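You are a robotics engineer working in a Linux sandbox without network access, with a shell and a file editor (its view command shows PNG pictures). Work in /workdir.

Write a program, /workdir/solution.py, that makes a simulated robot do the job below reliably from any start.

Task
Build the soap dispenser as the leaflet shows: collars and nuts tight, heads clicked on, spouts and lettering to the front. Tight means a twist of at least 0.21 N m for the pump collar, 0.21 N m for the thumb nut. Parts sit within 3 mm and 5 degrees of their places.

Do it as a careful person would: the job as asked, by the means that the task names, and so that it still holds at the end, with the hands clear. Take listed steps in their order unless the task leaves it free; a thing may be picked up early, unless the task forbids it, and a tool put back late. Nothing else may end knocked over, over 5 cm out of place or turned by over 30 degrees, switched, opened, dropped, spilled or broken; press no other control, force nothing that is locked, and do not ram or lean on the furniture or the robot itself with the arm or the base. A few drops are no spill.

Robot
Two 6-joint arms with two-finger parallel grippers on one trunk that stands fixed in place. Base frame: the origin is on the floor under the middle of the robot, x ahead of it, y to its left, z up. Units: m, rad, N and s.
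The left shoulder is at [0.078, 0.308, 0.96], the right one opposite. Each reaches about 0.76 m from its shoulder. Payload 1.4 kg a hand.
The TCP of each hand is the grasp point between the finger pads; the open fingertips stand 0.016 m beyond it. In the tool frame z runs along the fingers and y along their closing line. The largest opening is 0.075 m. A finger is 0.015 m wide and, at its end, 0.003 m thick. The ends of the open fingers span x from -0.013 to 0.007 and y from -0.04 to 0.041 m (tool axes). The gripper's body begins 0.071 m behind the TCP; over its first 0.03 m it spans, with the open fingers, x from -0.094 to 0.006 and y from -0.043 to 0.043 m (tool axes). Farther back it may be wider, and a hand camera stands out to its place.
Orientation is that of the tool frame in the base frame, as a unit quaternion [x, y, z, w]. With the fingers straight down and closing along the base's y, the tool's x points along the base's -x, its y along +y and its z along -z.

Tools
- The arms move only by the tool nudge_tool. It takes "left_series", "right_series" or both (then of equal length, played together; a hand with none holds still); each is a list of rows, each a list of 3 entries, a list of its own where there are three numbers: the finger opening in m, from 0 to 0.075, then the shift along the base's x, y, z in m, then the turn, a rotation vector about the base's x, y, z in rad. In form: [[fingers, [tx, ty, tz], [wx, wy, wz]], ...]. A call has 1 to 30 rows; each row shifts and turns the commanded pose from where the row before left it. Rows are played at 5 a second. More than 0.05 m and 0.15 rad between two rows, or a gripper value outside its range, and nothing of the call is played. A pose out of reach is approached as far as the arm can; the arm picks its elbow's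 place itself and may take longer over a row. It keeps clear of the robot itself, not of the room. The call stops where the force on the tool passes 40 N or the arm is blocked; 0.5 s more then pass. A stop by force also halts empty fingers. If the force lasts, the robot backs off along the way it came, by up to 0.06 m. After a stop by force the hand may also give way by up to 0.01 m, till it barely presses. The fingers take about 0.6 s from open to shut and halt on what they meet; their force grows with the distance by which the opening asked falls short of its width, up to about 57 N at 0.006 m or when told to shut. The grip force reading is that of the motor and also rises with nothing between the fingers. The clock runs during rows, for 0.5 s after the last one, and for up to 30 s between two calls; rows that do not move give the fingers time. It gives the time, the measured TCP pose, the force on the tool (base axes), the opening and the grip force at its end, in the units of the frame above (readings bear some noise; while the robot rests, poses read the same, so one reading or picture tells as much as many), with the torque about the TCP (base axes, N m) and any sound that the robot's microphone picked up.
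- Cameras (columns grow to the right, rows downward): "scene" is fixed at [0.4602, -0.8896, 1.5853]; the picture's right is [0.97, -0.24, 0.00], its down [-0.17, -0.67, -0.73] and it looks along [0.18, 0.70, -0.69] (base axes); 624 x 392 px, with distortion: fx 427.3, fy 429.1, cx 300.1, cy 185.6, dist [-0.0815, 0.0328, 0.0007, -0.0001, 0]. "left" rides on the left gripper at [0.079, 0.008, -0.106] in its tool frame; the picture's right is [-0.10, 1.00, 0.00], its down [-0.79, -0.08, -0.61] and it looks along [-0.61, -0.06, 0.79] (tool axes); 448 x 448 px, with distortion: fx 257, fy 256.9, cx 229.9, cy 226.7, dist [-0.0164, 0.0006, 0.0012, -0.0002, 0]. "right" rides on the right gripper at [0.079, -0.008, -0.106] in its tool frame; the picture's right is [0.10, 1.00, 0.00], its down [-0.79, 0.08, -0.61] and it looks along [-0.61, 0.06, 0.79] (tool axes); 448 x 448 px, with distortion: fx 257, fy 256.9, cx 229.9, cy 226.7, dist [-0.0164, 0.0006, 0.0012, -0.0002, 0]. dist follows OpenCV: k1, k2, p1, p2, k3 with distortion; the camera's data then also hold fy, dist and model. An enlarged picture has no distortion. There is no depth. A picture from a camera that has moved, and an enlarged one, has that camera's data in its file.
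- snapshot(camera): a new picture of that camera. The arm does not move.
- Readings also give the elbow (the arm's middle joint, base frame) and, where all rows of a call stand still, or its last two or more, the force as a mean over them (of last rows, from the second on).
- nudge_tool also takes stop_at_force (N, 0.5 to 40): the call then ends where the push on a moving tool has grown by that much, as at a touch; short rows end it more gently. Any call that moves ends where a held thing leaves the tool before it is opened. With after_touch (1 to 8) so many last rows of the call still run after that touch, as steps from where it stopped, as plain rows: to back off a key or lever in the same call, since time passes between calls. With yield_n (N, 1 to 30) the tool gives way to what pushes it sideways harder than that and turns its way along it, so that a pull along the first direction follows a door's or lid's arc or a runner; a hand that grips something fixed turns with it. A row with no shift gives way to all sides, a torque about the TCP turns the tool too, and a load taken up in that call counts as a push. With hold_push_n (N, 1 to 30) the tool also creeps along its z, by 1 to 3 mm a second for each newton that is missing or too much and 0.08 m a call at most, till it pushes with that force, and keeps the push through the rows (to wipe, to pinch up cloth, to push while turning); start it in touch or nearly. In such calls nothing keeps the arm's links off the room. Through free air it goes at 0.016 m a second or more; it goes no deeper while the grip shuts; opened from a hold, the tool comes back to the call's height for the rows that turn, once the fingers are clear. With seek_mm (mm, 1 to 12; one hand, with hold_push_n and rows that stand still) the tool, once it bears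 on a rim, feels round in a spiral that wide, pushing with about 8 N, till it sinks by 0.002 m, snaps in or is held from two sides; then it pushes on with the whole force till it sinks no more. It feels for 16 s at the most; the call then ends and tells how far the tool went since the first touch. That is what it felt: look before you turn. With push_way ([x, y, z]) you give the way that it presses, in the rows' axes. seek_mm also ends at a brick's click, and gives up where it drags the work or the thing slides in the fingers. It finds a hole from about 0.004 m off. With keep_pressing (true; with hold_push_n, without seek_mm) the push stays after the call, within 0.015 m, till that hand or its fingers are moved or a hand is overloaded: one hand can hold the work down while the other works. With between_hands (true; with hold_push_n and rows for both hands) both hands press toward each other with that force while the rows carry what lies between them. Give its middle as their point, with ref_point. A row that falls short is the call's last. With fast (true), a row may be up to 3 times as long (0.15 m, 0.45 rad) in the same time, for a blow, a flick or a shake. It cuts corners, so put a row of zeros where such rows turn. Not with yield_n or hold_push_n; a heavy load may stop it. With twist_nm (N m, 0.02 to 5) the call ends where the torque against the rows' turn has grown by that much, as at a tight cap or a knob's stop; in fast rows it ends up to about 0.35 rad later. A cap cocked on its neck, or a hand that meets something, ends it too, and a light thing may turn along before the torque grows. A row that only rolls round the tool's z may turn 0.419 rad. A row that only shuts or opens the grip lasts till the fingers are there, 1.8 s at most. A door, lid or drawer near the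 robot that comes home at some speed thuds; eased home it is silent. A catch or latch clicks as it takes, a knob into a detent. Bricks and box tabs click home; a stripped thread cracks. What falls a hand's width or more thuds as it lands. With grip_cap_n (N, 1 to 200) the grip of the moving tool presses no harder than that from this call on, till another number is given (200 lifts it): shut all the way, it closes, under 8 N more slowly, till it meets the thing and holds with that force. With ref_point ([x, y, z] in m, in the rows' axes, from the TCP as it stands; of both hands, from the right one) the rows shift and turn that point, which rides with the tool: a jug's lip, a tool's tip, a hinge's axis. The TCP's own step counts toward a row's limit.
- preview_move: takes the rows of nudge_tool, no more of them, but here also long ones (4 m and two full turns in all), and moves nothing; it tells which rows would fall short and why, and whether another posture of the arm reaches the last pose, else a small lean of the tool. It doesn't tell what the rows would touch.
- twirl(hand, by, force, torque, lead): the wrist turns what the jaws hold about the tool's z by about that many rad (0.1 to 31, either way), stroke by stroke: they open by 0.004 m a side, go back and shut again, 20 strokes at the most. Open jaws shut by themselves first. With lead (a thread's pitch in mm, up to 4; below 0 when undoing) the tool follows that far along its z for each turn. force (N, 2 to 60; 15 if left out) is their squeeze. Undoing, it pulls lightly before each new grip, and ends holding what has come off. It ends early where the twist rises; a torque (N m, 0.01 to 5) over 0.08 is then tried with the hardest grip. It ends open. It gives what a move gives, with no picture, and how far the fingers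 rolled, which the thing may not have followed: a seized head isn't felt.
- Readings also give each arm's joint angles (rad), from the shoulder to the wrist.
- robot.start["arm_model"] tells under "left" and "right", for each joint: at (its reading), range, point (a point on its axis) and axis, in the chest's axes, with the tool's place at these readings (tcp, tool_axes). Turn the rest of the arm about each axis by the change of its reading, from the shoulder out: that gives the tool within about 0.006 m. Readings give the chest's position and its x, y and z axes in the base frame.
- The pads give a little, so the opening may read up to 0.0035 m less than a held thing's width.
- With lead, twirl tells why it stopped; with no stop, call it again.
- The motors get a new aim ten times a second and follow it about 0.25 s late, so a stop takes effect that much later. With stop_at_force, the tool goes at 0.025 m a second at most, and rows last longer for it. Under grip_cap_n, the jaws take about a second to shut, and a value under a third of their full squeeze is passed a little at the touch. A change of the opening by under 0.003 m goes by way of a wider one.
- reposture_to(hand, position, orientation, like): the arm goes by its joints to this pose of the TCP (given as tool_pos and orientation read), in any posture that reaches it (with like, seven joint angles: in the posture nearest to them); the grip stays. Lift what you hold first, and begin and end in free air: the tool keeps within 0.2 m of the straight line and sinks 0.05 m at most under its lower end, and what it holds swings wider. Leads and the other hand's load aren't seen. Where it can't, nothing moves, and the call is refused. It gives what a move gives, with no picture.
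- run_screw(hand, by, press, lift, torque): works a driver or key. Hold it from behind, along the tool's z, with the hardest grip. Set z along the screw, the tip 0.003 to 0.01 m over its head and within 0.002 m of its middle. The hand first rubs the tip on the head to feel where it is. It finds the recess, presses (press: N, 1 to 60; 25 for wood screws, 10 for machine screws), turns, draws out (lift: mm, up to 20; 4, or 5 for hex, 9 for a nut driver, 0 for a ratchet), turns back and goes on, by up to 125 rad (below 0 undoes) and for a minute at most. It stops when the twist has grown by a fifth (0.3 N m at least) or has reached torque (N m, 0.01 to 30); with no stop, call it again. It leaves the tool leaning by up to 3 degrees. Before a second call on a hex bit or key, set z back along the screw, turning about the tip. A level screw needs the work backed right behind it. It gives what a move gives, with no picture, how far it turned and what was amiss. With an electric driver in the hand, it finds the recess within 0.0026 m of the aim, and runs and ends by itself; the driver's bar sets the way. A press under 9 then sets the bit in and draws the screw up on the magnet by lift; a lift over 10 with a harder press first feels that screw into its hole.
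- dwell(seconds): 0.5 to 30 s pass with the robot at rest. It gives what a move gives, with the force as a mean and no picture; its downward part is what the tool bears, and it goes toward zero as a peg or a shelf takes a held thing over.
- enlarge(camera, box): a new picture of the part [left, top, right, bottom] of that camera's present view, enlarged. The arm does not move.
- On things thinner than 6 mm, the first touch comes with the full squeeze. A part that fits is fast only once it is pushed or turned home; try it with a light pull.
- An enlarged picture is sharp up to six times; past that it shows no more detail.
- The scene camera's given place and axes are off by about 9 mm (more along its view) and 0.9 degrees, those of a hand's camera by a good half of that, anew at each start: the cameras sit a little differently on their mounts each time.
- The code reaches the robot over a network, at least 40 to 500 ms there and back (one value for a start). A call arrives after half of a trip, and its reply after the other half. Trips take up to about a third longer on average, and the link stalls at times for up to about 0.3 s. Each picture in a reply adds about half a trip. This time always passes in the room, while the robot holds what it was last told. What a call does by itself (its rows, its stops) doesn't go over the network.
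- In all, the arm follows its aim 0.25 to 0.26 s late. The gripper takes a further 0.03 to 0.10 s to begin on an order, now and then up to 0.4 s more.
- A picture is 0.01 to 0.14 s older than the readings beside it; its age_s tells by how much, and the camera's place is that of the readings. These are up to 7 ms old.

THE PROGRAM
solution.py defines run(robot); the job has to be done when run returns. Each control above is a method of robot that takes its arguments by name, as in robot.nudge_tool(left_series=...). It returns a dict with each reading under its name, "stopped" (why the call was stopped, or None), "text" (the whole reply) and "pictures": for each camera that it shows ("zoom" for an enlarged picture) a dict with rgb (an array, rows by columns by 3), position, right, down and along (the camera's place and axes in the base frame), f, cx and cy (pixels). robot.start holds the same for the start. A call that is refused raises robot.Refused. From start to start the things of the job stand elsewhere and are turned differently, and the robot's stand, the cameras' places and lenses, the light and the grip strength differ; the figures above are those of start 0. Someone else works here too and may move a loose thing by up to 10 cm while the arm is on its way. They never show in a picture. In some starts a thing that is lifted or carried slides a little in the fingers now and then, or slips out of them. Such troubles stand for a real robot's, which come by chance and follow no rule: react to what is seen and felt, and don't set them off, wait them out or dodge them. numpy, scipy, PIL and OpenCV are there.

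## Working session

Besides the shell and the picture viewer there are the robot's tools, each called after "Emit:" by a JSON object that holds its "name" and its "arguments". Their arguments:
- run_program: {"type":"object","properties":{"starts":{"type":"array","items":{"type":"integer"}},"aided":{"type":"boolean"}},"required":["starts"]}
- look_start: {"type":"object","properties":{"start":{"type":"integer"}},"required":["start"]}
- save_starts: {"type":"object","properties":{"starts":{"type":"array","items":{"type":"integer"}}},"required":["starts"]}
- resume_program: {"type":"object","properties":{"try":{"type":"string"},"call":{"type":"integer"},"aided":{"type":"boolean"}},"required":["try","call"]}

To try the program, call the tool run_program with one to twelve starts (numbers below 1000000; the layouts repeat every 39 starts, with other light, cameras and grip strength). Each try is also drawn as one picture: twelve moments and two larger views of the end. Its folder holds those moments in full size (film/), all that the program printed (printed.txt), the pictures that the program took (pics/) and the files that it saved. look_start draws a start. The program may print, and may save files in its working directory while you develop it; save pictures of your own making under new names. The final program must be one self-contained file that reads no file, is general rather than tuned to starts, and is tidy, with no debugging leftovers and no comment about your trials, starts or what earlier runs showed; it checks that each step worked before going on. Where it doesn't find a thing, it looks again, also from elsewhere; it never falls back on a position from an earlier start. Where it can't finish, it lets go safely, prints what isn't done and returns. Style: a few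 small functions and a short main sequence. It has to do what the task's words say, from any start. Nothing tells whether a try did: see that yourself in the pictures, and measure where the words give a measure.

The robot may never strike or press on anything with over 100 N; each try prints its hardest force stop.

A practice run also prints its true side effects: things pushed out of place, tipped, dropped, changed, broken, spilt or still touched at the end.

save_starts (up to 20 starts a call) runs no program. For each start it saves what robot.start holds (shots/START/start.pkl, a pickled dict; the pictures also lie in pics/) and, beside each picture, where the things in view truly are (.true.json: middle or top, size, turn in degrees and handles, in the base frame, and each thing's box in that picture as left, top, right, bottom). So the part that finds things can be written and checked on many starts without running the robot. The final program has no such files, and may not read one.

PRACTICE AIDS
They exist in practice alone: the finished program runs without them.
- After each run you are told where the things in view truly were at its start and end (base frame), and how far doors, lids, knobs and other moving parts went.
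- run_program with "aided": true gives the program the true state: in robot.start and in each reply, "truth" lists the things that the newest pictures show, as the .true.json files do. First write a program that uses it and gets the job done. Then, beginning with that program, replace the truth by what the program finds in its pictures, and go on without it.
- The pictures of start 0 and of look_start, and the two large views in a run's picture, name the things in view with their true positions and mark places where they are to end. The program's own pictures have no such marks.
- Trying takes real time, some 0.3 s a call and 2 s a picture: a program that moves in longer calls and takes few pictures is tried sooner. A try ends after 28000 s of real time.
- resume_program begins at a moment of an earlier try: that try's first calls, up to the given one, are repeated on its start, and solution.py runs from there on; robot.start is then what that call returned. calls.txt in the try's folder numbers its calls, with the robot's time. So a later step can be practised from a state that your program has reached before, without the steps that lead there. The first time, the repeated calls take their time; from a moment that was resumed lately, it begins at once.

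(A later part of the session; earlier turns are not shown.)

```bash
cd /workdir && cat src/h_hand.py src/i_screw.py
```

```text
# ---------------------------------------------------------------- picking up and putting down

CLOSE = np.array([.5 * MM, .5 * MM, 1.5 * MM, 1.2 * DEG, 1.2 * DEG, .8 * DEG])
IN_HAND = np.array([1.5 * MM, .4 * MM, 1.5 * MM, 1 * DEG, 2.5 * DEG, 1 * DEG])
EMPTY = .0012     # the opening of fingers that have shut on nothing


def see(cell, arm, thing, spread):
    for more in 0, doubt(4, 2, 4, 4):
        thing.loosen(spread + more)
        if cell.look(arm, thing)[0]:
            return
    raise Lost(thing)


def reach_around(cell, arm, thing, grip):
    """Brings the open fingers around a thing, looking at it on the way."""
    target = lambda distance: backed_off(thing.pose() @ grip.tool, distance)
    above = min(apply(thing.pose(), thing.shape.points)[:, Z].max() - target(0)[Z, 3], .04)
    roomy = lambda extra: clearance(hand_balls(grip.width + extra), target(.004)[None], obstacles(cell, thing)) > .003
    take_turn(cell, arm)
    arm.opening = min(grip.width + next(filter(roomy, (.026, .018)), .012), WIDEST)
    go(cell, arm, target(above + .04))
    see(cell, arm, thing, doubt(3, .2, .2, 3))
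    arm.slide(target(above + .015), target(.002))
    see(cell, arm, thing, doubt(1, .2, .2, 1))
    arm.trim(target(0), PINCH, CLOSE * [2, 2, 1, 2, 2, 2])
    if np.linalg.norm(arm.miss(target(0), PINCH, 0)[0][:3]) > .004:
        thing.shape.grips = [other for other in thing.shape.grips if other is not grip]
        raise Trouble(f'the fingers do not get around the {thing.name}')


def pick(cell, arm, thing, grip):
    rise = lift_out(cell, thing)
    reach_around(cell, arm, thing, grip)
    arm.grip(0)
    if not -.005 < arm.width - grip.width < .003:
        raise Lost(thing)
    thing.put(arm, inv(grip.tool), IN_HAND, PINCH)
    arm.held = thing
    arm.slide(shift(rise * UP) @ arm.pose())
    check_hold(cell, arm)


def check_hold(cell, arm):
    """Measures how the held thing sits in the fingers, which may have changed."""
    for spread, least in (.4, .28), (4, GOOD_FIT):
        arm.held.loosen(spread * IN_HAND * [1, .1, 1, .1, 1, .1], PINCH)
        if arm.width > EMPTY and cell.look(arm, arm.held, least=least)[0]:
            return
    raise Lost(arm.held)


def let_go(cell, arm, width, away=.06):
    arm.relax(width + .012)
    arm.held = None
    take_turn(cell, arm)
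    arm.slide(backed_off(arm.pose(), away))


def set_down(cell, arm, pose):
    """Stands or lays the held thing on the table."""
    thing = arm.held
    target = lambda height: shift(height * UP) @ pose @ inv(thing.local)
    go(cell, arm, target(.025))
    check_hold(cell, arm)
    arm.slide(target(.004), pace=.15)
    arm.sink(.02, 2)
    thing.put(None, shift(*(thing.pose() - pose)[:2, 3], 0) @ pose, doubt(2, 1, 1, 2))
    let_go(cell, arm, arm.width + .01)
    see(cell, arm, thing, doubt(4, .2, .2, 4))


def post_observer(cell, arm, points):
    """Brings the other camera to where it sees these points across this one's line of sight; gives all viewers."""
    other, middle, bodies = cell.other(arm), points.mean(0), obstacles(cell, arm.held) + arm.bodies()
    sight = unit(middle - arm.camera.pose()[:3, 3])

    def drawback(eye):
        hidden = [shape.hides(apply(inv(pose), points), apply(inv(pose), eye), 0) for shape, pose in bodies]
        return 16 * np.any(hidden, 0).mean() + 12 * (unit(middle - eye) @ sight) ** 2

    pose = vantage(cell, other, middle, .29, -20 * other.side, 20, .04, drawback)
    if pose is None:
        return [arm]
    go(cell, other, pose)
    return [other, arm]


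def around_mouth(thing, seat, reach):
    """Points of a part that is about to go into its seat, within reach of the rim."""
    points = apply(seat.pose() @ shift((seat.entry + .003) * UP), thing.shape.cloud)
    return points[abs(points[:, Z] - seat.pose()[Z, 3] - seat.mouth) < reach]


def watch_seat(cell, viewers, thing, seat, wide=False):
    """Measures a part and the things around its seat, in one picture for each viewer; gives those seen."""
    points = around_mouth(thing, seat, .09)
    near = [other for other in cell.known(thing, *cell.mats) if other.parent not in (None, *cell.mats)
            and other.shape.distance(apply(inv(other.pose()), points)).min() < .03]
    things = list(dict.fromkeys([cell.bracket] * wide + [seat.parent, *near, thing]))
    points = np.concatenate([points, *(apply(each.pose(), each.shape.points) for each in (cell.bracket, thing) * wide)])
    cell.bracket.loosen(doubt(.5, .05, .05, .2))
    spots = [points]
    if thing is cell.bar and not wide:
        spots = [apply(seat.pose(), [(0, y * MM, z) for z in (-.02, .035)]) for y in POSTS]
    return {each for arm in viewers for spot in spots
            for each in itertools.compress(things, cell.look(arm, *things, at=spot, margin=.025))}


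def keep_watch(cell, viewers, seat, wide=False):
    """Watches the seat of the last viewer's part, and makes sure of the part or the bracket if one is not seen."""
    thing = viewers[-1].held
    seen = watch_seat(cell, viewers, thing, seat, wide)
    if thing not in seen:
        check_hold(cell, viewers[-1])
    if not seen - {thing} or wide and cell.bracket not in seen:
        see(cell, viewers[0], cell.bracket, doubt(2, .1, .1, 1))


def over_seat(thing, seat, height, aside=(0, 0)):
    """The tool pose that holds a part so high over its seat."""
    return seat.pose() @ shift(*aside, height) @ inv(thing.local)


def line_up(cell, viewers, seat, aside):
    """Steers the held part by sight until sinking would bring it into its seat."""
    arm, thing = viewers[-1], viewers[-1].held
    allowed = CLOSE * ([1, 1, 1.5, .5, .5, .3] if thing is cell.bar else [1, 1, 1.5, 1, 1, 1])
    arm.slide(over_seat(thing, seat, seat.entry + .008, aside), pace=.2)
    for count in range(6):
        keep_watch(cell, [arm] if count % 3 and thing is not cell.bar else viewers, seat)
        if seat.height(thing) < seat.entry + .0015:
            arm.slide(over_seat(thing, seat, seat.entry + .008, aside), pace=.2)
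        tip = apply(thing.local, (seat.mouth - seat.entry) * UP)
        if arm.trim(over_seat(thing, seat, seat.entry, aside), tip, allowed * (1 + count / 5), .004):
            return


def after_contact(cell, viewers, seat):
    """Measures how high the held part is over its seat, allowing that a touch has shifted it or the bracket."""
    thing = viewers[-1].held
    cell.bracket.loosen(doubt(1.2, .05, .05, .4))
    thing.loosen(IN_HAND * [.5, .1, .5, .1, .5, .1], PINCH)
    keep_watch(cell, viewers, seat)
    return seat.height(thing)


def slip_in(cell, viewers, seat):
    arm, depth = viewers[-1], min(.005, .55 * (seat.entry - seat.rest))
    return (arm.sink(seat.height(arm.held) - seat.entry + depth, 4)
            or after_contact(cell, viewers, seat) < seat.entry - depth / 2)


def snap_on(cell, viewers, seat):
    arm = viewers[-1]
    arm.snapped = False
    arm.sink(seat.height(arm.held), 3)
    for force in np.arange(5, 17, 1.5):
        if not arm.snapped:
            arm.press(force)
    return arm.snapped or after_contact(cell, viewers, seat) < .0015


def enter(cell, arm, seat, ease_in):
    """Lines the held part up and eases it into its seat, trying around that place if it meets the rim."""
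    thing = arm.held
    go(cell, arm, over_seat(thing, seat, seat.clear + .018))
    check_hold(cell, arm)
    viewers = post_observer(cell, arm, around_mouth(thing, seat, .018)[::2])
    keep_watch(cell, viewers, seat, wide=True)
    if seat.clear > seat.entry:
        arm.trim(over_seat(thing, seat, seat.clear + .008), thing.local[:3, 3], 3 * CLOSE)
    for aside in np.r_[np.zeros((2, 3)), circle(1.3 * MM, 0, count=4)][:, :2]:
        line_up(cell, viewers, seat, aside)
        if ease_in(cell, viewers, seat):
            return viewers
    raise Trouble(f'the {thing.name} does not go into its seat')


def push_home(cell, viewers, seat):
    """Sinks the held part as far into its seat as it slides, and lets go of it there."""
    arm, thing = viewers[-1], viewers[-1].held
    for force in 2, 5, 8:
        if seat.height(thing) > seat.rest + .004:
            arm.slide(over_seat(thing, seat, seat.rest), pace=.12)
        arm.sink(seat.height(thing) - seat.rest + .005, force)
        if after_contact(cell, viewers, seat) < seat.rest + .002:
            break
    else:
        raise Trouble(f'the {thing.name} sticks {seat.height(thing) / MM:.0f} mm above its seat')
    thing.put(seat.parent, seat.local @ shift(seat.height(thing) * bool(seat.rest) * UP), doubt(.5, .8, .6, 1))
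    let_go(cell, arm, arm.width + .002)
    if thing not in watch_seat(cell, [arm], thing, seat):
        see(cell, arm, thing, doubt(.5, 1.5, 3, 1))


def bring(cell, thing, goals, rise):
    """Gets a thing in a grip that suits one of the goal poses, by way of stopovers; gives the arm and that goal."""
    for _ in range(5):
        arm, grip, end, final = plan_move(cell, thing, goals, rise)
        if not arm.held:
            pick(cell, arm, thing, grip)
        if final:
            return arm, end
        set_down(cell, arm, end)
    raise Trouble(f'cannot bring the {thing.name} to its place')


# ---------------------------------------------------------------- threads and catches

LIGHT_GRIP = 10     # N; it slips before a thread can suffer
TIGHT = .4          # N m beyond the joints' friction


def stroke_poses(cell, arm, thing, pitch):
    """The tool poses, clockwise about a round part's axis, through which a hand can turn it."""
    grip = thing.shape.grips[0]
    point = apply(thing.pose() @ grip.tool, PINCH)
    yaws = np.arctan2(*(point - arm.base)[1::-1]) + np.arange(100, -101, -10) * DEG
    tools = np.array([hand_at(point, yaw, pitch) @ shift(-PINCH) for yaw in yaws])
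    free = (arm.slack(tools) > .1) & (clearance(hand_balls(grip.width + .014), tools, obstacles(cell, thing)) > -.003)
    return tools[11 - np.cumprod(free[10::-1]).sum():10 + np.cumprod(free[10:]).sum()]


def stroke(arm, tools, drop, press, pace):
    """Turns what the fingers hold through these poses, pressing on it as it drops."""
    tools = np.array([shift(-depth * UP) for depth in np.linspace(0, drop, len(tools))]) @ tools
    arm.follow(solve_joints(arm.base, tools[1:]), pace, lead=arm.pushing(-press * UP), fast=pace > 1)


def gauge(cell, arm, thing, seat, height, spread=.7):
    """Measures how high a part sits on its thread, given about how high it should."""
    for more in 1, 4:
        thing.put(seat.parent, seat.local @ shift(height * UP), doubt(.15 * more, spread * more, .3 * more ** 2))
        cell.bracket.loosen(doubt(1, .05, .05, .3) * more)
        if {thing} < watch_seat(cell, [arm], thing, seat):
            return seat.height(thing)
    raise Lost(thing)


def tighten(arm, thing, friction):
    """Turns a part on in small steps with the hardest grip; tells whether that took the twist of a tight one."""
    arm.grip(0)
    step = shift(centre(thing)) @ turn(Z, -3 * DEG) @ shift(-centre(thing))
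    for count in range(18):
        arm.send([solve_joints(arm.base, step @ arm.command)] * 2)
        if arm.twist > friction + TIGHT or (count > 4 and arm.twist < friction + .08):
            break
    return arm.twist > friction + TIGHT


def screw_down(cell, thing, seat):
    """Runs a part down its thread stroke by stroke and tightens it."""
    arm, pitch = max(itertools.product(cell.arms, np.array([15, 22, 30, 38]) * DEG),
                     key=lambda way: len(stroke_poses(cell, way[0], thing, way[1])) - 15 * way[1])
    tools, width, heights = stroke_poses(cell, arm, thing, pitch), thing.shape.grips[0].width, [seat.height(thing)]
    if len(tools) < 4:
        raise Trouble(f'no hand can turn the {thing.name}')
    reach_around(cell, arm, thing, Grip(inv(thing.pose()) @ tools[0], width, 0))
    drop, twists, tight = seat.lead * (len(tools) - 1) / 36, [.1], False
    for _ in range(int(heights[0] / drop * 1.5) + 12):
        arm.grip(0, LIGHT_GRIP)
        stroke(arm, tools, min(drop, heights[-1]), 1.5, 1.5)
        twists.append(arm.twist)
        arm.relax(width + .014)
        thing.local = seat.local @ shift(max(heights[-1] - drop, 0) * UP)
        tools = stroke_poses(cell, arm, thing, pitch)
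        if heights[-1] - drop < .7 * MM or (len(heights) > 4 and heights[-5] - heights[-1] < drop):
            arm.sweep(tools[:len(tools) // 2 - 3:-1], pace=2, fast=True)
            tight = tighten(arm, thing, np.clip(np.median(twists), .08, .25))
            arm.relax(width + .014)
            tools = tools[:len(tools) // 2]
        if not tight:
            arm.sweep(tools[::-1], pace=2.2, fast=True)
        heights.append(gauge(cell, arm, thing, seat, max(heights[-1] - drop, 0)))
        if tight:
            break
        tools = stroke_poses(cell, arm, thing, pitch)
        arm.trim(tools[0], PINCH, CLOSE * [5, 5, 1.6, 3, 3, 5], tries=3)
    arm.slide(backed_off(arm.pose(), .06))
    if not tight or heights[-1] > .002:
        raise Trouble(f'the {thing.name} is not tight, {heights[-1] / MM:.0f} mm above its seat')
```

```bash
cd /workdir && cat src/j_clear.py src/z_main.py; cat dev/m7.py dev/build.py dev/wrap.py dev/tr2.py
```

```text
# ---------------------------------------------------------------- bringing the bracket within reach of both hands

TRAIL = .26     # a bracket dragged by one post trails like a cart with wheels this far behind it


def best_spot(cell):
    """Where the bracket is best built on (x, y, yaw): between the mats, near the table's edge, facing the robot."""
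    x, y, _ = cell.mats[1].pose()[:3, 3]
    return np.array([max(x - .205, .39), np.clip(-.02, y + .275, y + .31), 0])


def misplacement(spots, best):
    """Below 1 where the bracket stands well enough."""
    off = spots - best
    off[..., 2] = wrap(off[..., 2])
    return abs(off / [.055, .045, 18 * DEG]).max(-1)


def spot_of(thing):
    return np.r_[thing.pose()[:2, 3], heading(thing.pose())]


def dragged(spots, post, way, length):
    """Where the bracket ends if a post is drawn along a line, at the angle way to the line from the other post."""
    outward = spots[..., 2] + np.sign(post) * np.pi / 2
    left = 2 * np.arctan(np.tan(way / 2) * np.exp(-length / TRAIL))
    place = (spots[..., 0] + 1j * spots[..., 1] + abs(post) * np.exp(1j * outward)
             + np.exp(1j * (outward + way)) * (length - abs(post) * np.exp(-1j * left)))
    return np.stack([place.real, place.imag, spots[..., 2] + way - left], -1)


def floor_plan(cell):
    """A function that tells how much room the bracket has at spots."""
    grid = np.moveaxis(np.mgrid[.1:.9:.004, -.5:.5:.004, :1], 0, -1)[:, :, 0] + UP * (TABLE + .004)
    room = np.min([thing.shape.distance(apply(inv(thing.pose()), grid))
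                   for thing in cell.known(cell.bracket) if not thing.parent], 0)
    local = apply(inv(cell.mats[1].pose()), grid)
    room = np.min([room, cell.room.distance(local + .1 * UP), local[..., X] + .31], 0)
    rim = np.add.outer([-.043, .031], 1j * np.linspace(-.137, .137, 8)).ravel()

    def room_at(spots):
        points = spots[..., :1] + 1j * spots[..., 1:2] + rim * np.exp(1j * spots[..., 2:])
        cells = (np.stack([points.real, points.imag], -1) - grid[0, 0, :2]) / .004 + .5
        rows, columns = np.moveaxis(np.clip(cells.astype(int), 0, np.array(room.shape) - 1), -1, 0)
        return room[rows, columns].min(-1)
    return room_at


def plan_drags(cell, first_drags):
    """Of the first drags (post, way, length) that a hand can make, the one that starts the shortest series."""
    room_at, best, spots, firsts, costs = floor_plan(cell), best_spot(cell), spot_of(cell.bracket)[None], None, np.zeros(1)
    drags = np.array(np.meshgrid(np.array(POSTS) * MM, np.arange(-120, 121, 15) * DEG, np.arange(.02, .17, .02), indexing='ij'))
    margin = min(room_at(spots)[0] - .004, .008)
    for _ in range(9):
        ends = dragged(spots[:, None, None, None], *drags)
        post = ends[..., :2] + drags[0, ..., None] * np.stack([-np.sin(ends[..., 2]), np.cos(ends[..., 2])], -1)
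        reach = np.min([np.linalg.norm(post - arm.base[:2], axis=-1) for arm in cell.arms], 0)
        room = np.minimum.accumulate(room_at(ends), -1)
        free = (room > margin) & (np.maximum.accumulate(reach, -1) < .68)
        parents, *which = np.nonzero(free if firsts is not None else free & first_drags(drags, ends[0], free[0]))
        if not len(parents):
            break
        spots, made = ends[(parents, *which)], drags[(slice(None), *which)].T
        firsts = made if firsts is None else firsts[parents]
        costs = costs[parents] + np.maximum(.025 - room[(parents, *which)], 0) * 15 + abs(made[:, 1]) ** 4 / 100
        off = misplacement(spots, best)
        if off.min() < .6:
            return firsts[np.where(off < .6, costs + off, np.inf).argmin()]
        order = np.argsort(costs + abs(wrap(spots[:, 2])) / .6 + np.linalg.norm(spots[:, :2] - best[:2], axis=1) / .12)
        kept = order[np.sort(np.unique((spots[order] // [.015, .015, .1]) @ [1, 1e3, 1e6], return_index=True)[1])[:250]]
        spots, firsts, costs = spots[kept], firsts[kept], costs[kept]
    raise Trouble('there is no room to turn the bracket round')


def post_shift(bracket, post, way, length):
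    return length * (bracket.pose() @ turn(Z, np.sign(post) * np.pi / 2 + way))[:3, X]


def drag_costs(cell, drags):
    """The cost of each drag (rows) with each arm and grip (columns)."""
    bracket = cell.bracket
    tools, start = np.array([grip.tool for grip in bracket.shape.grips]), bracket.pose()
    poses = np.array([start] + [shift(post_shift(bracket, *drag)) @ start for drag in drags])
    costs = grip_costs(cell, bracket, bracket.shape.grips, poses, 0)
    costs = costs[0] + costs[1:]
    for row, drag, (x, y, yaw) in zip(costs, drags, dragged(spot_of(bracket), *drags.T)):
        end = inv(shift(x, y, TABLE) @ turn(Z, yaw)) @ shift(post_shift(bracket, *drag)) @ start
        fits = (tools[:, Y, 3] * drag[0] > 0) & (clearance(hand_balls(.024), end @ tools, [(bracket.shape, np.eye(4))]) > 0)
        row[~np.tile(fits, 2)] = np.inf
    return costs


def drag(cell, post, way, length):
    bracket = cell.bracket
    side, index = divmod(drag_costs(cell, np.array([[post, way, length]])).argmin(), len(bracket.shape.grips))
    arm, grip = cell.arms[side], bracket.shape.grips[index]
    reach_around(cell, arm, bracket, grip)
    arm.grip(0, 20)
    start, step, pull = arm.pose(), post_shift(bracket, post, way, length), 3 + 3 * abs(np.cos(way))
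    for _ in range(4):
        arm.slide(shift(step) @ start, pace=.25, lead=arm.pushing(pull * unit(step)))
        short = length - unit(step) @ (arm.pose() - start)[:3, 3]
        if short < .008:
            break
        pull = min(pull + short / .008, 11)
    x, y, yaw = dragged(spot_of(bracket), post, way, length - short)
    bracket.put(None, shift(x, y, TABLE) @ turn(Z, yaw), doubt(5, .5, .2, 7), apply(arm.pose(), PINCH))
    let_go(cell, arm, grip.width + .012, .1)
    view_from(cell, arm, centre(bracket), .33, 0, 20)
    see(cell, arm, bracket, doubt(2, .2, .1, 1))


def park(cell, thing):
    """Puts a thing beside the left mat, out of the way and upright if it can stand."""
    places = free_places(cell, thing, .55 if thing in cell.refills else -1)
    if not len(places):
        raise Trouble(f'there is no room to put the {thing.name} aside')
    set_down(cell, *bring(cell, thing, places[places[:, Z, Z] > places[:, Z, Z].max() - .1], .02))


def make_room(cell):
    """Clears the refills from around the bracket and drags it to where both hands can work on it."""
    bracket, placed = cell.bracket, lambda: misplacement(spot_of(cell.bracket), best_spot(cell)) < 1
    for refill in sorted(cell.refills, key=lambda refill: -centre(refill)[Y]):
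        near = bracket.shape.distance(apply(inv(bracket.pose()), centre(refill))) < .13
        in_the_way = apply(inv(cell.mats[1].pose()), centre(refill))[Y] < .49 and (near or not placed())
        if refill.parent in cell.arms or in_the_way and not refill.parent:
            park(cell, refill)

    def first_drags(drags, ends, free):
        free = free.copy()
        free[free] = drag_costs(cell, drags[:, free].T).min(1) < 25
        return free

    for _ in range(14):
        if placed():
            return
        drag(cell, *plan_drags(cell, first_drags))
    raise Trouble('the bracket does not come round')


# ---------------------------------------------------------------- the job

def install(cell, thing):
    seat = cell.seats[thing]
    if not seat.holds(thing):
        arm, goal = bring(cell, thing, seat.pose() @ thing.shape.turns, seat.clear + .018)
        thing.local = thing.local @ inv(goal) @ seat.pose()
        push_home(cell, enter(cell, arm, seat, snap_on if thing in cell.heads else slip_in), seat)
    if not seat.holds(thing):
        raise Trouble(f'the {thing.name} is not in its seat')
    if seat.lead:
        screw_down(cell, thing, seat)


def withdraw(cell, arm):
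    """Takes a hand out of whatever it was doing; it keeps only a part that it carries."""
    arm.send([arm.q + arm.sag] * 2)
    if not arm.held:
        arm.grip(max(arm.opening, arm.width + .012))
    for _ in range(6):
        if clearance(laden_balls(arm), arm.pose()[None], obstacles(cell, arm.held)) > .02:
            break
        arm.slide(shift(.03 * UP) @ arm.pose() if arm.held else backed_off(arm.pose(), .03))


def recover(cell, trouble):
    """Frees the hands after a step went wrong, and finds again what has slipped from them or was moved."""
    lost = [trouble.thing] if isinstance(trouble, Lost) and trouble.thing.parent not in cell.arms else []
    for arm in cell.arms:
        withdraw(cell, arm)
        if arm.held and arm.width < EMPTY:
            lost, arm.held = lost + [arm.held], None
    for thing in lost:
        cell.missing[thing] = np.minimum(centre(thing), [np.inf, np.inf, TABLE + .07])
        thing.forget()
    for thing, place in list(cell.missing.items()):
        arms = sorted(cell.arms, key=lambda arm: np.linalg.norm(place - arm.base))
        if not any(search_near(cell, arm, thing, place, .12) for arm in arms):
            comb(cell, [thing], table_lookouts(cell, place), on_table(cell))
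        del cell.missing[thing]
        if thing is cell.bracket:
            make_room(cell)


def persist(cell, step, *things):
    """Does a step, and after trouble recovers and goes on with it from where things then are."""
    trouble = None
    for _ in range(7):
        try:
            if trouble:
                recover(cell, trouble)
            return step(cell, *things)
        except Trouble as problem:
            trouble = problem
    raise trouble


def clear_hands(cell):
    for arm in cell.arms:
        with contextlib.suppress(Trouble):
            withdraw(cell, arm)
            if arm.held and arm.width > EMPTY:
                park(cell, arm.held)
        with contextlib.suppress(Trouble):
            go(cell, arm, home(arm))


def run(robot):
    cell = Cell(robot)
    parts = list(cell.seats)
    try:
        persist(cell, survey)
        persist(cell, make_room)
        while parts:
            persist(cell, install, parts[0])
            del parts[0]
    except Trouble as trouble:
        print(f'Stopped, as {trouble}. Not done:', ', '.join(part.name for part in parts))
    clear_hands(cell)
for n in ('recover','withdraw','park','make_room'): traced(n)
_drag=drag
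def drag(cell,*a):
    want=dragged(spot_of(cell.bracket),*a); say('DRAG',np.array(a)*[1e3,1/DEG,1e3]); _drag(cell,*a); say('DRAGGED',spot_of(cell.bracket)*[1e3,1e3,1/DEG],'wanted',want*[1e3,1e3,1/DEG])
_persist=persist
def persist(cell,step,*things):
    tag=things[0].name if things else step.__name__.replace('g','make_room') if step.__name__=='g' else step.__name__
    if tag in DEV['done']: return
    def logged(*a):
        try: return step(*a)
        except Trouble as e: say('FAILED',tag,':',e); print('c%d %s: %s'%(DEV['n'],tag,e)); raise
        except Exception as e: say('FAILED',tag,traceback.format_exc()); print('c%d %s: EXC %r'%(DEV['n'],tag,e)); raise Trouble(repr(e))
    _persist(cell,logged,*things); DEV['done'].append(tag); checkpoint(cell,tag,done=list(DEV['done']))
def dev_main(cell,state):
    global Cell
    DEV['done']=list(state['extra'].get('done',['survey'])) if state else []
    if state: cell.mats[0].shape=left_mat_shape()
    Cell=lambda robot:cell; real_run(None)
import sys,glob,zlib,base64
# build.py main.py [checkpoint]  -> dev solution ;  build.py final
src=''.join(open(f).read() for f in sorted(glob.glob('/workdir/src/[a-z]_*.py')))
if sys.argv[1]!='final':
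    st=base64.b85encode(zlib.compress(open(sys.argv[2],'rb').read())).decode() if len(sys.argv)>2 else ''
    src+=open('/workdir/dev/wrap.py').read()+open('/workdir/dev/tr2.py').read()+open(sys.argv[1]).read()+'\nSTATE = %r\n'%st
compile(src,'solution.py','exec'); open('/workdir/solution.py','w').write(src); print(src.count('\n'),'lines')


# ================================================================ development wrapper
import pickle, time, os, traceback, zlib, base64, io
np.set_printoptions(precision=1, suppress=True, linewidth=220)
DEV = dict(t=0., n=0, pic=0, fits=[], truth={}, log=[], t0=time.time())
def say(*a):
    DEV['log'].append('%6.1f c%d ' % (DEV['t'], DEV['n']) + ' '.join(str(x) for x in a))
    with open('log.txt', 'a') as f: f.write(DEV['log'][-1] + '\n')
class Spy:
    def __init__(s, robot): s.r, s.start, s.Refused = robot, robot.start, robot.Refused
    def __getattr__(s, name):
        def call(**k):
            r = getattr(s.r, name)(**k); DEV['n'] += 1; DEV['t'] = r.get('time', DEV['t']); DEV['last'] = r
            if r.get('pictures'): DEV['pic'] = DEV['n']; DEV['picture'] = r['pictures'].get('zoom'); DEV['now'] = r.get('truth', [])
            if r.get('stopped'): say('STOPPED', r['stopped'])
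            for line in r['text'].split('\n'):
                if line.split(':')[0].split('_')[0] not in ('time', 'left', 'right', 'chest position', 'chest axes') and name != 'enlarge' and line.strip() and 'joints allow' not in line and 'stops so far' not in line: say('   >', line[:260])
            return r
        return call
def fmt(T): return '(%.1f %.1f %.1f | %.1f %.1f %.1f)' % (*T[:3, 3] * 1e3, *log6(T)[3:] / DEG)
def fmt6(d): return '(%.2f %.2f %.2f | %.2f %.2f %.2f)' % (*d[:3] * 1e3, *d[3:] / DEG)
def overlay(view, shape, T, good=True):
    if not hasattr(view, 'dbg'): view.dbg = np.clip(255 * (view.smooth[..., ::-1] / 255) ** .75, 0, 255).astype(np.uint8); view.no = DEV['pic']
    o = Outline(view, shape, T, 3)
    if len(o.points):
        for u, w in zip(o.project(T)[0], o.match(T, 1.2)[1]):
            x, y = np.round(u).astype(int); view.dbg[y, x] = ((0, 255, 0) if w > .15 else (255, 0, 255)) if good else (0, 0, 255)
    cv2.imwrite('v%04d.jpg' % view.no, view.dbg[::-1, ::-1], [cv2.IMWRITE_JPEG_QUALITY, 88, cv2.IMWRITE_JPEG_SAMPLING_FACTOR, cv2.IMWRITE_JPEG_SAMPLING_FACTOR_444] if hasattr(cv2, 'IMWRITE_JPEG_SAMPLING_FACTOR') else [])
_best_fit = best_fit
def best_fit(view, shape, expected, cov, count=3):
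    DEV['fit'] = f = _best_fit(view, shape, expected, cov, count); DEV['exp'] = expected, cov; return f
def tell(f): return 'none' if f is None else 'sc %.2f tint %.2f n %d sur %.1f' % (f.score, f.tint, f.count, f.surprise)
def truth_miss(thing):
    c = centre(thing); key = thing.name.split()[-1 if thing.name[-1].isalpha() else 0]
    ts = [t for t in DEV.get('now', []) if key in t['name']]
    if not ts: return ''
    t = min(ts, key=lambda t: np.linalg.norm(c - t['centre'])); return 'truth %s tilt %s' % ((c - t['centre']) * 1e3, t['tilt'])
_measure = Cell.measure
def measure(s, view, arm, thing, *a):
    DEV['fit'] = None; t = time.process_time(); good = _measure(s, view, arm, thing, *a); f = DEV['fit']; e, cov = DEV['exp']
    overlay(view, thing.shape, f.pose if f and f.score else e, good)
    DEV['fits'].append(dict(pic=view.no, name=thing.name, exp=e, cov=cov, pose=f and f.pose, good=good, screens=[(DEV['names'].get(id(a)), b, c) for a, b, c in view.screens[:-4] + [view.screens[-2], view.screens[-1]]], widths=[s.other(arm).width, arm.width]))
    say(' fit', arm.name[0], thing.name, 'OK' if good else 'BAD', tell(f), 'moved', fmt6(log6(inv(e) @ s.belief.expect(arm.camera, thing)[0])), truth_miss(thing), '%.1fs' % (time.process_time() - t))
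    return good
Cell.measure = measure
_discover = Cell.discover
def discover(s, view, arm, thing, *a, **k):
    t = time.process_time(); f = _discover(s, view, arm, thing, *a, **k)
    if f: s.hang_screens(view, arm, thing); overlay(view, thing.shape, f.pose)
    say(' discover', arm.name[0], thing.name, tell(f), fmt(arm.camera.pose() @ f.pose) if f else '', truth_miss(thing) if f else '', '%.1fs' % (time.process_time() - t)); return f
Cell.discover = discover
_fingers = Cell.measure_fingers
def measure_fingers(s, arm):
    good = _fingers(s, arm); say(' fingers', arm.name, good, tell(DEV['fit']), fmt6(gap(arm.mount, arm.camera.local))); return good
Cell.measure_fingers = measure_fingers
_send = Arm.send
def send(s, *a, **k):
    r = _send(s, *a, **k); DEV.setdefault('moves', []).append(dict(n=DEV['n'], arm=s.name, q=s.q, lag=solve_joints(s.base, s.command) - s.q, sag=s.sag, way=s.way, width=s.width, squeeze=s.squeeze, force=r[s.name + '_force'], torque=r[s.name + '_ft_torque'], held=s.held and s.held.name)); return r
Arm.send = send
def checkpoint(cell, tag, **extra):
    state = dict(cov=cell.belief.cov, members=[], extra=extra, call=DEV['n'], tag=tag)
    ms = cell.belief.members
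    for m in ms:
        state['members'].append({k: (('member', ms.index(v)) if isinstance(v, (Thing, Arm)) else v) for k, v in vars(m).items() if k not in ('robot', 'belief', 'shape', 'lens', 'slot') and type(v).__name__ not in ('Seat', 'Grip')})
    state['lens'] = [{k: (None if k == 'rgb' else v) for k, v in a.lens.items()} for a in cell.arms]
    pickle.dump(state, open('cp_%04d.pkl' % DEV['n'], 'wb')); say('CHECKPOINT', tag)
def restore(robot, blob):
    state = pickle.loads(zlib.decompress(base64.b85decode(blob))); robot.start = dict(robot.start, pictures={n: dict(l, rgb=np.ones((448, 448, 3))) for n, l in zip(('left', 'right'), state['lens'])})
    cell = Cell(robot); cell.belief.cov = state['cov']; ms = cell.belief.members; DEV['n'] = state['call']
    for m, d in zip(ms, state['members']):
        for k, v in d.items(): setattr(m, k, ms[v[1]] if isinstance(v, tuple) and v[0] == 'member' else v)
    return cell, state
def traced(name, show=lambda *a, **k: ''):
    f = globals()[name]
    def g(*a, **k):
        say(name, *[x.name for x in a if hasattr(x, 'name')], show(*a, **k))
        try: return f(*a, **k)
        except Trouble as e:
            if not hasattr(e, 'told'): e.told = 1; say('TROUBLE in', name, e)
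            raise
    globals()[name] = g
real_run = run
def run(robot):
    robot = Spy(robot); cell = None
    try:
        cell, state = restore(robot, STATE) if STATE else (Cell(robot), None)
        DEV['names'] = {id(m.shape): m.name for m in cell.belief.members if getattr(m, 'shape', None)}
        dev_main(cell, state)
    except Exception:
        say(traceback.format_exc()); print(traceback.format_exc()[-300:])
    finally:
        pickle.dump(DEV['fits'], open('fits.pkl', 'wb'))
        pickle.dump(DEV.get('moves'), open('moves.pkl', 'wb'))
        if cell: checkpoint(cell, 'end')
        print('t %.0f calls %d real %.0f' % (DEV['t'], DEV['n'], time.time() - DEV['t0']))
for n in('calibrate','take_stock','comb','pick','set_down','enter','push_home','post_observer','let_go','start_thread','screw_down','click_on','drag','clear_gap'):
    if n in globals(): traced(n)
def truth_of(thing):
    key=thing.name.split()[-1 if thing.name[-1].isalpha() else 0]; c=centre(thing)
    ts=[t for t in DEV.get('now',[]) if key in t['name']]
    if not ts: return ''
    t=min(ts,key=lambda t:np.linalg.norm(c-t['centre'])); return 'true %s yaw %d tilt %d'%(np.array(t['centre'])*1e3,t['yaw'],t['tilt'])
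def ft(arm): return 'F %s T %s'%(DEV['last'].get(arm.name+'_force'),DEV['last'].get(arm.name+'_ft_torque'))
_plan=plan_move
def plan_move(cell,thing,goals,rise,*x,**k):
    t=time.process_time(); a,g,e,f=r=_plan(cell,thing,goals,rise,*x,**k); T=thing.pose()@g.tool; E=e@g.tool
    d=lambda T:'yaw %.0f pitch %.0f slack %.2f'%(heading(T@turn(Z,np.pi/2))/DEG-90,pitch_of(T)/DEG,a.slack(T))
    say('plan',thing.name,a.name,'w%.0f'%(g.width*1e3),'z%.0f'%(apply(g.tool,PINCH)[2]*1e3),d(T),'->',d(E),'final' if f else fmt(e),'%.1fs'%(time.process_time()-t)); return r
_trim=Arm.trim
def trim(s,target,tip,allowed,above=0,**k):
    n=DEV['n']; m0=s.miss(target,tip,above)[0]; ok=_trim(s,target,tip,allowed,above,**k); say('  trim',DEV['n']-n,fmt6(m0),'' if ok else '-> '+fmt6(s.miss(target,tip,above)[0])); return ok
Arm.trim=trim
_sink=Arm.sink
def sink(s,d,f,*x,**k):
    n=DEV['n']; a=s.pose()@shift(PINCH); ok=_sink(s,d,f,*x,**k); say('  sink %.1f'%(d*1e3),f,ok,DEV['n']-n,'moved',fmt6(gap(a,s.pose()@shift(PINCH))),ft(s)); return ok
Arm.sink=sink
_grip=Arm.grip
def grip(s,*a,**k):
    _grip(s,*a,**k); say('  grip %.1f -> %.1f %.0fN'%(s.opening*1e3,s.width*1e3,s.squeeze))
Arm.grip=grip
_watch=watch_seat
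def watch_seat(cell,arm,thing,seat,*x,**k):
    ok=_watch(cell,arm,thing,seat,*x,**k); c=cell.belief.expect(seat.parent,thing)[1]; say('  SEAT',thing.name,thing in ok and len(ok)>1,fmt(inv(seat.pose())@thing.pose()),'sd',np.sqrt(np.diag(c))[:3]*1e3,truth_of(thing)); return ok
_stroke=stroke
def stroke(arm,tools,drop,*a):
    _stroke(arm,tools,drop,*a); say('  stroke',arm.name,len(tools),'miss',fmt6(gap(arm.pose()@shift(PINCH),shift(-drop*UP)@tools[-1]@shift(PINCH))),ft(arm))
_tighten=tighten
def tighten(arm,thing,f):
    n=DEV['n']; a=arm.pose()@shift(PINCH); ok=_tighten(arm,thing,f); say('  TIGHTEN',ok,f,DEV['n']-n,fmt6(gap(a,arm.pose()@shift(PINCH))),ft(arm))
    if ok and DEV.get('strip'): DEV['strip'](arm,thing)
    return ok
```

```bash
cd /workdir && cat dev/m8.py; ls runs/023*; cat runs/023*/printed.txt | head -80; cat dev/lg.sh dev/ld.py dev/mock.py dev/ed.py
```

```text
def dev_main(cell,state):
    out=[]; arm=cell.left; rb=arm.robot.r
    for a in cell.arms: a.sweep([home(a)])
    def rock(a):
        q,lags=solve_joints(a.base,a.command),[]
        for step in -.08,0:
            a.send([q+step]*3); lags.append(solve_joints(a.base,a.command)-a.q)
        return lags
    for k in range(3):
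        l=rock(arm); say('lags',np.array(l)*1e3,'mean',np.mean(l,0)*1e3)
        arm.command=joint_frames(arm.base,solve_joints(arm.base,arm.command)-np.mean(l,0))[-1]
        arm.sweep([home(arm)@shift(0,.05,.03),home(arm)])
    for k in range(3):
        try: arm.send([arm.q+np.array([.1,.1,-.1,-.1,.1,.1])*s for s in (1,2,3)],stop_at_force=.5)
        except Trouble as e: say(e)
        arm.sweep([home(arm)])
        for k in range(2):
            l=rock(arm); say('lags',np.array(l)*1e3,'mean',np.mean(l,0)*1e3)
            arm.command=joint_frames(arm.base,solve_joints(arm.base,arm.command)-np.mean(l,0))[-1]
    for y,z,yaw,pitch in itertools.product((-.12,-.05,.05,.15,.3,.45),(.78,.85),(-75,-35,0,45,90),(15,38)):
        T=hand_at([.36,y,z],yaw*DEG,pitch*DEG)
        if arm.slack(T)<0: continue
        d=gap(arm.command,T); rows=[[.05,d[:3].tolist(),d[3:].tolist()]]+[[.05,[-.01,0,0],[0,0,0]]]*22
        try: out.append((y,z,yaw,pitch,rb.preview_move(left_series=rows)['text']))
        except Exception as e: out.append((y,z,yaw,pitch,repr(e)))
    pickle.dump(out,open('prev.pkl','wb'))
calls.txt
cp_0029.pkl
film
film.png
fits.pkl
log.txt
moves.pkl
pics
prev.pkl
printed.txt
solution.py
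t 56 calls 29 real 105
#!/bin/bash
# lg.sh run from to [grep -v pattern]
awk -v a=$2 -v b=$3 '{c=substr($2,2)+0; if($2 ~ /^c[0-9]+$/){keep=(c>=a&&c<=b)} if(keep){$1="";print}}' /workdir/runs/$1/log.txt | sed -E 's/ tilt [0-9.]+//; s/ [0-9.]+s$//; s/ +/ /g; s/^ //' | grep -v "stops so far" | grep -vE "${4:-^$}" | cut -c1-${5:-160}
import os; os.environ['SRC']='a-z'
exec(open('/workdir/dev/lib.py').read())
class Rb:
    start=pickle.load(open('/workdir/shots/0/start.pkl','rb'))
def load(run,call):
    state=pickle.load(open(f'/workdir/runs/{run}/cp_{call:04d}.pkl','rb')); cell=Cell(Rb); cell.belief.cov=state['cov']; ms=cell.belief.members
    for m,d in zip(ms,state['members']):
        for k,v in d.items(): setattr(m,k,ms[v[1]] if isinstance(v,tuple) and v[0]=='member' else v)
    return cell
def moves(run): return {m['n']:m for m in pickle.load(open(f'/workdir/runs/{run}/moves.pkl','rb'))}
"""python3 dev/mock.py LAYOUT [seed]: runs solution.py against a kinematic stand-in (no contacts)."""
import sys,os,json,pickle
lay=int(sys.argv[1]); out='/workdir/dev/mock%d'%lay; os.system(f'rm -rf {out}; mkdir -p {out}'); os.chdir(out)
exec(compile(open('/workdir/solution.py').read(),'solution.py','exec'))
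rng=np.random.default_rng(int(sys.argv[2]) if len(sys.argv)>2 else lay)
RGB={'green':(50,130,70),'purple':(120,85,160),'orange':(190,110,25),'gold':(170,150,50),'blue':(70,110,140),'grey':(170,170,170),'black':(18,18,18),None:(30,30,30)}
class Mock:
    class Refused(Exception): pass
    def __init__(s):
        s.start=pickle.load(open(f'/workdir/shots/{lay%20}/start.pkl','rb')); T={}
        for c in('scene','left','right'):
            for t in json.load(open(f'/workdir/shots/{lay%20}/pics/000_{c}.true.json'))['things']: T[t['name'],tuple(t['centre'])]=t
        g=lambda n:sorted([t for t in T.values() if n in t['name']],key=lambda t:t['centre'][1]); P=lambda t,z:shift(*t['centre'][:2],z)@turn(Z,(t['yaw']+90)*DEG)
        R=P(g('insert')[1],.758); L=P(g('lock')[0],.758); s.things=[['rmat',right_mat_shape(),R],['lmat',left_mat_shape(),L],['bracket',bracket_shape(),P(g('bracket')[0],.75)@shift(.006,0,0)],['bar',bar_shape(),L@shift(0,0,.008)]]
        for k,c in zip((1,0,-1),('orange','green','purple')):
            s.things+=[['plate '+c,plate_shape(c),L@shift(.075,.09*k,0)],['insert',insert_shape(),R@shift(0,.062*k,.004)],['collar',collar_shape(),R@shift(-.067,.07*k,0)],['head',head_shape(),R@shift(-.125,.07*k,0)]]
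            if k: s.things.append(['nut',nut_shape(),R@shift(-.2,.035*k,0)])
            t=g({'green':'shampoo','purple':'conditioner','orange':'body wash'}[c]+' refill')[0]; sh=refill_shape(c)
            if t['tilt']>45 or lay>=20 and rng.random()<.6:
                p=P(t,.75 if t['tilt']>45 else t['centre'][2]-.062)@(turn(Z,rng.uniform(0,7)) if lay>=20 else np.eye(4))@sh.rests[2 if t['centre'][2]>.773 else 1]
            else: p=P(t,t['centre'][2]-.062)
            s.things.append(['refill '+c,sh,p])
        s.t=0; s.A={}
        for n,y in(('left',.3),('right',-.3)):
            a=s.A[n]=type('A',(),{})(); a.base=np.array([.06,y,.96]); a.cmd=shift(s.start[n+'_tool_pos']); a.cmd[:3,:3]=Rotation.from_quat(s.start[n+'_orientation']).as_matrix()
            a.q=solve_joints(a.base,a.cmd); a.off=rng.normal(0,.025,6); a.mount=inv(a.cmd)@camera_pose(s.start['pictures'][n]); a.true=nudged(a.mount,rng.normal(0,1,6)*doubt(4,4,.3,.3)); a.w=.075; a.held=None; a.band=np.array([7.5,14,14,15,14,13.5])*1e-3*rng.uniform(.85,1.15,6); a.soft=True; a.way=np.zeros(6)
    def tool(s,a): return joint_frames(a.base,a.q+a.off+(ERRORS[1]*gravity_torques(joint_frames(a.base,a.q)))+ERRORS[2]*a.way)[-1]
    def reply(s,**k):
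        r=dict(time=s.t,stopped=None,text='',pictures={}); r.update(k)
        for n,a in s.A.items():
            F=joint_frames(a.base,a.q); T=F[-1]; w=-np.linalg.solve(joint_twists(F,T[:3,3]).T,STIFFNESS*(solve_joints(a.base,a.cmd)-a.q))
            r.update({n+'_tool_pos':T[:3,3],n+'_orientation':Rotation.from_matrix(T[:3,:3]).as_quat(),n+'_gripper_width':a.w,n+'_gripper_force':57*bool(a.held),n+'_force':w[:3],n+'_ft_torque':w[3:]})
        return r
    def nudge_tool(s,left_series=None,right_series=None,**k):
        for n,rows in(('left',left_series),('right',right_series)):
            a=s.A[n]; hit={}
            for w,d,r in rows or ():
                assert 0<=w<=.075 and np.linalg.norm(d)<.0501*(3 if k.get('fast') else 1) and len(rows)<=30
                a.cmd=nudged(a.cmd,np.r_[d,r]); c=solve_joints(a.base,a.cmd); q=np.clip(a.q,c-a.band,c+a.band); q=a.q+(q-a.q)*(.42 if len(rows)==3 else 1); a.way=np.where(q!=a.q,np.sign(q-a.q),a.way); a.q=q; s.t+=.2; T=s.tool(a)
                if a.held and w>a.w: s.drop(a.held[0]); a.held=None
                if a.held: a.held[0][2]=T@a.held[1]; continue
                for th in s.things[2:] if w<a.w else ():
                    p=apply(inv(T)@th[2],np.r_[th[1].cloud,th[1].points]); p=p[(abs(p[:,0]+3)<11)&(p[:,2]<16)&(p[:,2]>-8)&(abs(p[:,1])<a.w/2+.001)] if 0 else p[(abs(p[:,0]+.003)<.011)&(p[:,2]<.016)&(p[:,2]>-.008)&(abs(p[:,1])<a.w/2+.001)]
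                    if len(p) and np.ptp(p[:,1])>w:
                        w=np.ptp(p[:,1]); a.held=th,shift(0,-(p[:,1].max()+p[:,1].min())/2,0)@inv(T)@th[2]; th[2]=T@a.held[1]; break
                a.w=w
                for th in s.things:
                    c=clearance(hand_balls(a.w),T[None],[th[1:]])[0]
                    if c<-.002 and not(a.held and a.held[0] is th): hit[th[0]]=min(hit.get(th[0],0),c)
            if hit: say('MOCK HIT',hit)
        s.t+=.8; return s.reply()
    def dwell(s,seconds): s.t+=seconds; return s.reply()
    def drop(s,th):
        say('MOCK released',th[0],fmt(inv(s.things[2][2])@th[2]),'world',fmt(th[2]))
        low=apply(th[2],th[1].points)[:,2].min()
        if low<.775 and s.things[2][1].distance(apply(inv(s.things[2][2])@th[2],th[1].middle()[None]*[1,1,0]))[0]>.003 or th[0]=='bracket':
            rest=max((r@u for r in th[1].rests for u in th[1].turns),key=lambda r:r[2,:3]@th[2][2,:3]); c=apply(th[2],th[1].middle()); on=any(m[1].distance(apply(inv(m[2]),np.r_[c[:2],.755][None]))[0]<0 for m in s.things[:2])
            T=turn(Z,heading(th[2]@inv(rest)))@rest; T[:2,3]+=(c-apply(T,th[1].middle()))[:2]; T[2,3]+=.75+.008*on; th[2]=T
    def enlarge(s,camera,box):
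        a=s.A[camera]; L=s.start['pictures'][camera]; k=448/(box[2]-box[0]); f=L['f']*k; c=(np.array([L['cx'],L['cy']])-box[:2])*k; C=inv(s.tool(a)@a.true); im=np.zeros((896,896,3),np.uint8); im[:]=(110,90,65); items=[]
        px=lambda P:np.round(((P[:,:2]/np.maximum(P[:,2:],.01)*f+c)*2+.5)*16).clip(-1e6,1e6).astype(np.int32)
        allt=[th[1:] for th in s.things]+[(hand_shape(round(b.w/MM)),s.tool(b)) for b in s.A.values()]; v=View(dict(f=f,cx=c[0],cy=c[1],rgb=im[:448,:448]))
        for i,(sh,T) in enumerate(allt):
            for j,(ids,_,_) in enumerate(sh.solids):
                P=apply(C@T,sh.points[ids])
                if P[:,2].min()>.01: items.append((9 if i<2 and j==0 else 8 if i==2 and j==0 else np.linalg.norm(P.mean(0)),P,np.array(RGB[sh.colour])*(1-.09*(j%3))))
        for _,P,col in sorted(items,key=lambda e:-e[0]): cv2.fillConvexPoly(im,cv2.convexHull(px(P)),col.tolist(),8,4)
        v.screens=[(sh,C@T,0) for sh,T in allt]
        for sh,T in allt[:-2]:
            o=Outline(v,sh,C@T,1.)
            if len(o.points):
                u=px(apply(C@T,o.points))//16; u=u[((u>0)&(u<894)).all(1)]; keep=np.zeros((896,896),np.uint8); keep[u[:,1],u[:,0]]=1; sh.tmp=keep
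                # a one-sided shade inside the creases
                cre=np.isin(o.pairs[:,0],sh.creases[:,0]); U,N,_=o.project(C@T)
                for d in(.25,.75,1.25,1.75,2.25,2.75,3.25):
                    u=np.round((U[cre]-N[cre]*d)*2+.5).astype(int).clip(0,895); im[u[:,1],u[:,0]]=np.array(RGB[sh.colour])*(.62+.1*d)+(25-7*d)*(sh.colour=='black')
        im=np.clip(cv2.resize(im,(448,448),interpolation=cv2.INTER_AREA)+rng.normal(0,1.5,(448,448,3)),0,255).astype(np.uint8); R=joint_frames(a.base,a.q)[-1]@a.mount; s.t+=.5
        return s.reply(pictures={'zoom':dict(rgb=im,f=f,cx=c[0],cy=c[1],position=R[:3,3],right=R[:3,0],down=R[:3,1],along=R[:3,2])},truth=[dict(name=t[0],centre=apply(t[2],t[1].middle()),tilt=0,yaw=0) for t in s.things])
mock=Mock(); run(mock)
def sub(p,*pairs):
    p=p if p[0]=='/' else '/workdir/src/'+p; s=open(p).read()
    for a,b in zip(pairs[::2],pairs[1::2]):
        if isinstance(a,tuple): i=s.index(a[0]); a=s[i:s.index(a[1],i) if a[1] else None]
        assert s.count(a)==1,(s.count(a),a); s=s.replace(a,b)
    open(p,'w').write(s)
```

```bash
cd /workdir && nproc; free -g; df -h /workdir | tail -1; ls runs | tail -20; grep -h "STOPPED\|   >" runs/022_*/log.txt | cut -c1-260 | sed 's/^ *[0-9.]* c[0-9]* *//' | sort | uniq -c | sort -rn | head -40
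```

```text
2
               total        used        free      shared  buff/cache   available
Mem:               3           0           3           0           0           3
Swap:              0           0           0
/dev/vda        252G  3.3G   78G   5% /
017_start7
018_start7
019_start10
019_start11
019_start13
019_start4
019_start7
019_start8
020_start10
020_start16
020_start2
020_start7
021_start10
022_start41
022_start42
022_start43
022_start46
022_start49
022_start54
023_start43
   1550 > stops so far: 1, the hardest at 40 N
    679 > stops so far: 5, the hardest at 40 N
     15 > stops so far: 4
      9 > heard: snap
      7 > stops so far: 1
      4 > stops so far: 3
      2 > the left forearm leant on something, up to 5 N
      2 > the left forearm leant on something, up to 12 N
      2 > the left forearm leant on something, up to 10 N
      2 > stops so far: 2
      1 STOPPED stopped in row 7 (left hand): the force on the tool passed its limit at 40 N (the readings are from after the stop); the commanded pose is now the measured one
      1 STOPPED stopped in row 5 (left hand): the held thing left the tool; the commanded pose is now the measured one
      1 STOPPED stopped in row 4 (left hand): the force on the tool passed its limit at 40 N (the readings are from after the stop); the commanded pose is now the measured one
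      1 STOPPED stopped in row 4 (left hand): the arm was blocked; the commanded pose is now the measured one
      1 STOPPED stopped in row 3 (left hand): the arm was blocked; the commanded pose is now the measured one
      1 STOPPED stopped in row 2 (left hand): the arm was blocked; the commanded pose is now the measured one
      1 STOPPED stopped in row 18 (left hand): the arm was blocked; the commanded pose is now the measured one
      1 STOPPED stopped in row 1 (right hand): the held thing left the tool; the commanded pose is now the measured one
      1 > the left forearm leant on something, up to 8 N
      1 > the left forearm leant on something, up to 13 N
      1 > stopped in row 7 (left hand): the force on the tool passed its limit at 40 N (the readings are from after the stop); the commanded pose is now the measured one
      1 > stopped in row 5 (left hand): the held thing left the tool; the commanded pose is now the measured one
      1 > stopped in row 4 (left hand): the force on the tool passed its limit at 40 N (the readings are from after the stop); the commanded pose is now the measured one
      1 > stopped in row 4 (left hand): the arm was blocked; the commanded pose is now the measured one
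      1 > stopped in row 3 (left hand): the arm was blocked; the commanded pose is now the measured one
      1 > stopped in row 2 (left hand): the arm was blocked; the commanded pose is now the measured one
      1 > stopped in row 18 (left hand): the arm was blocked; the commanded pose is now the measured one
      1 > stopped in row 1 (right hand): the held thing left the tool; the commanded pose is now the measured one
      1 > left hand out of reach, approached as far as the arm can: row 2 (row 2: the arm would meet the robot's body; short by 0.008 m and 0.017 rad)
```

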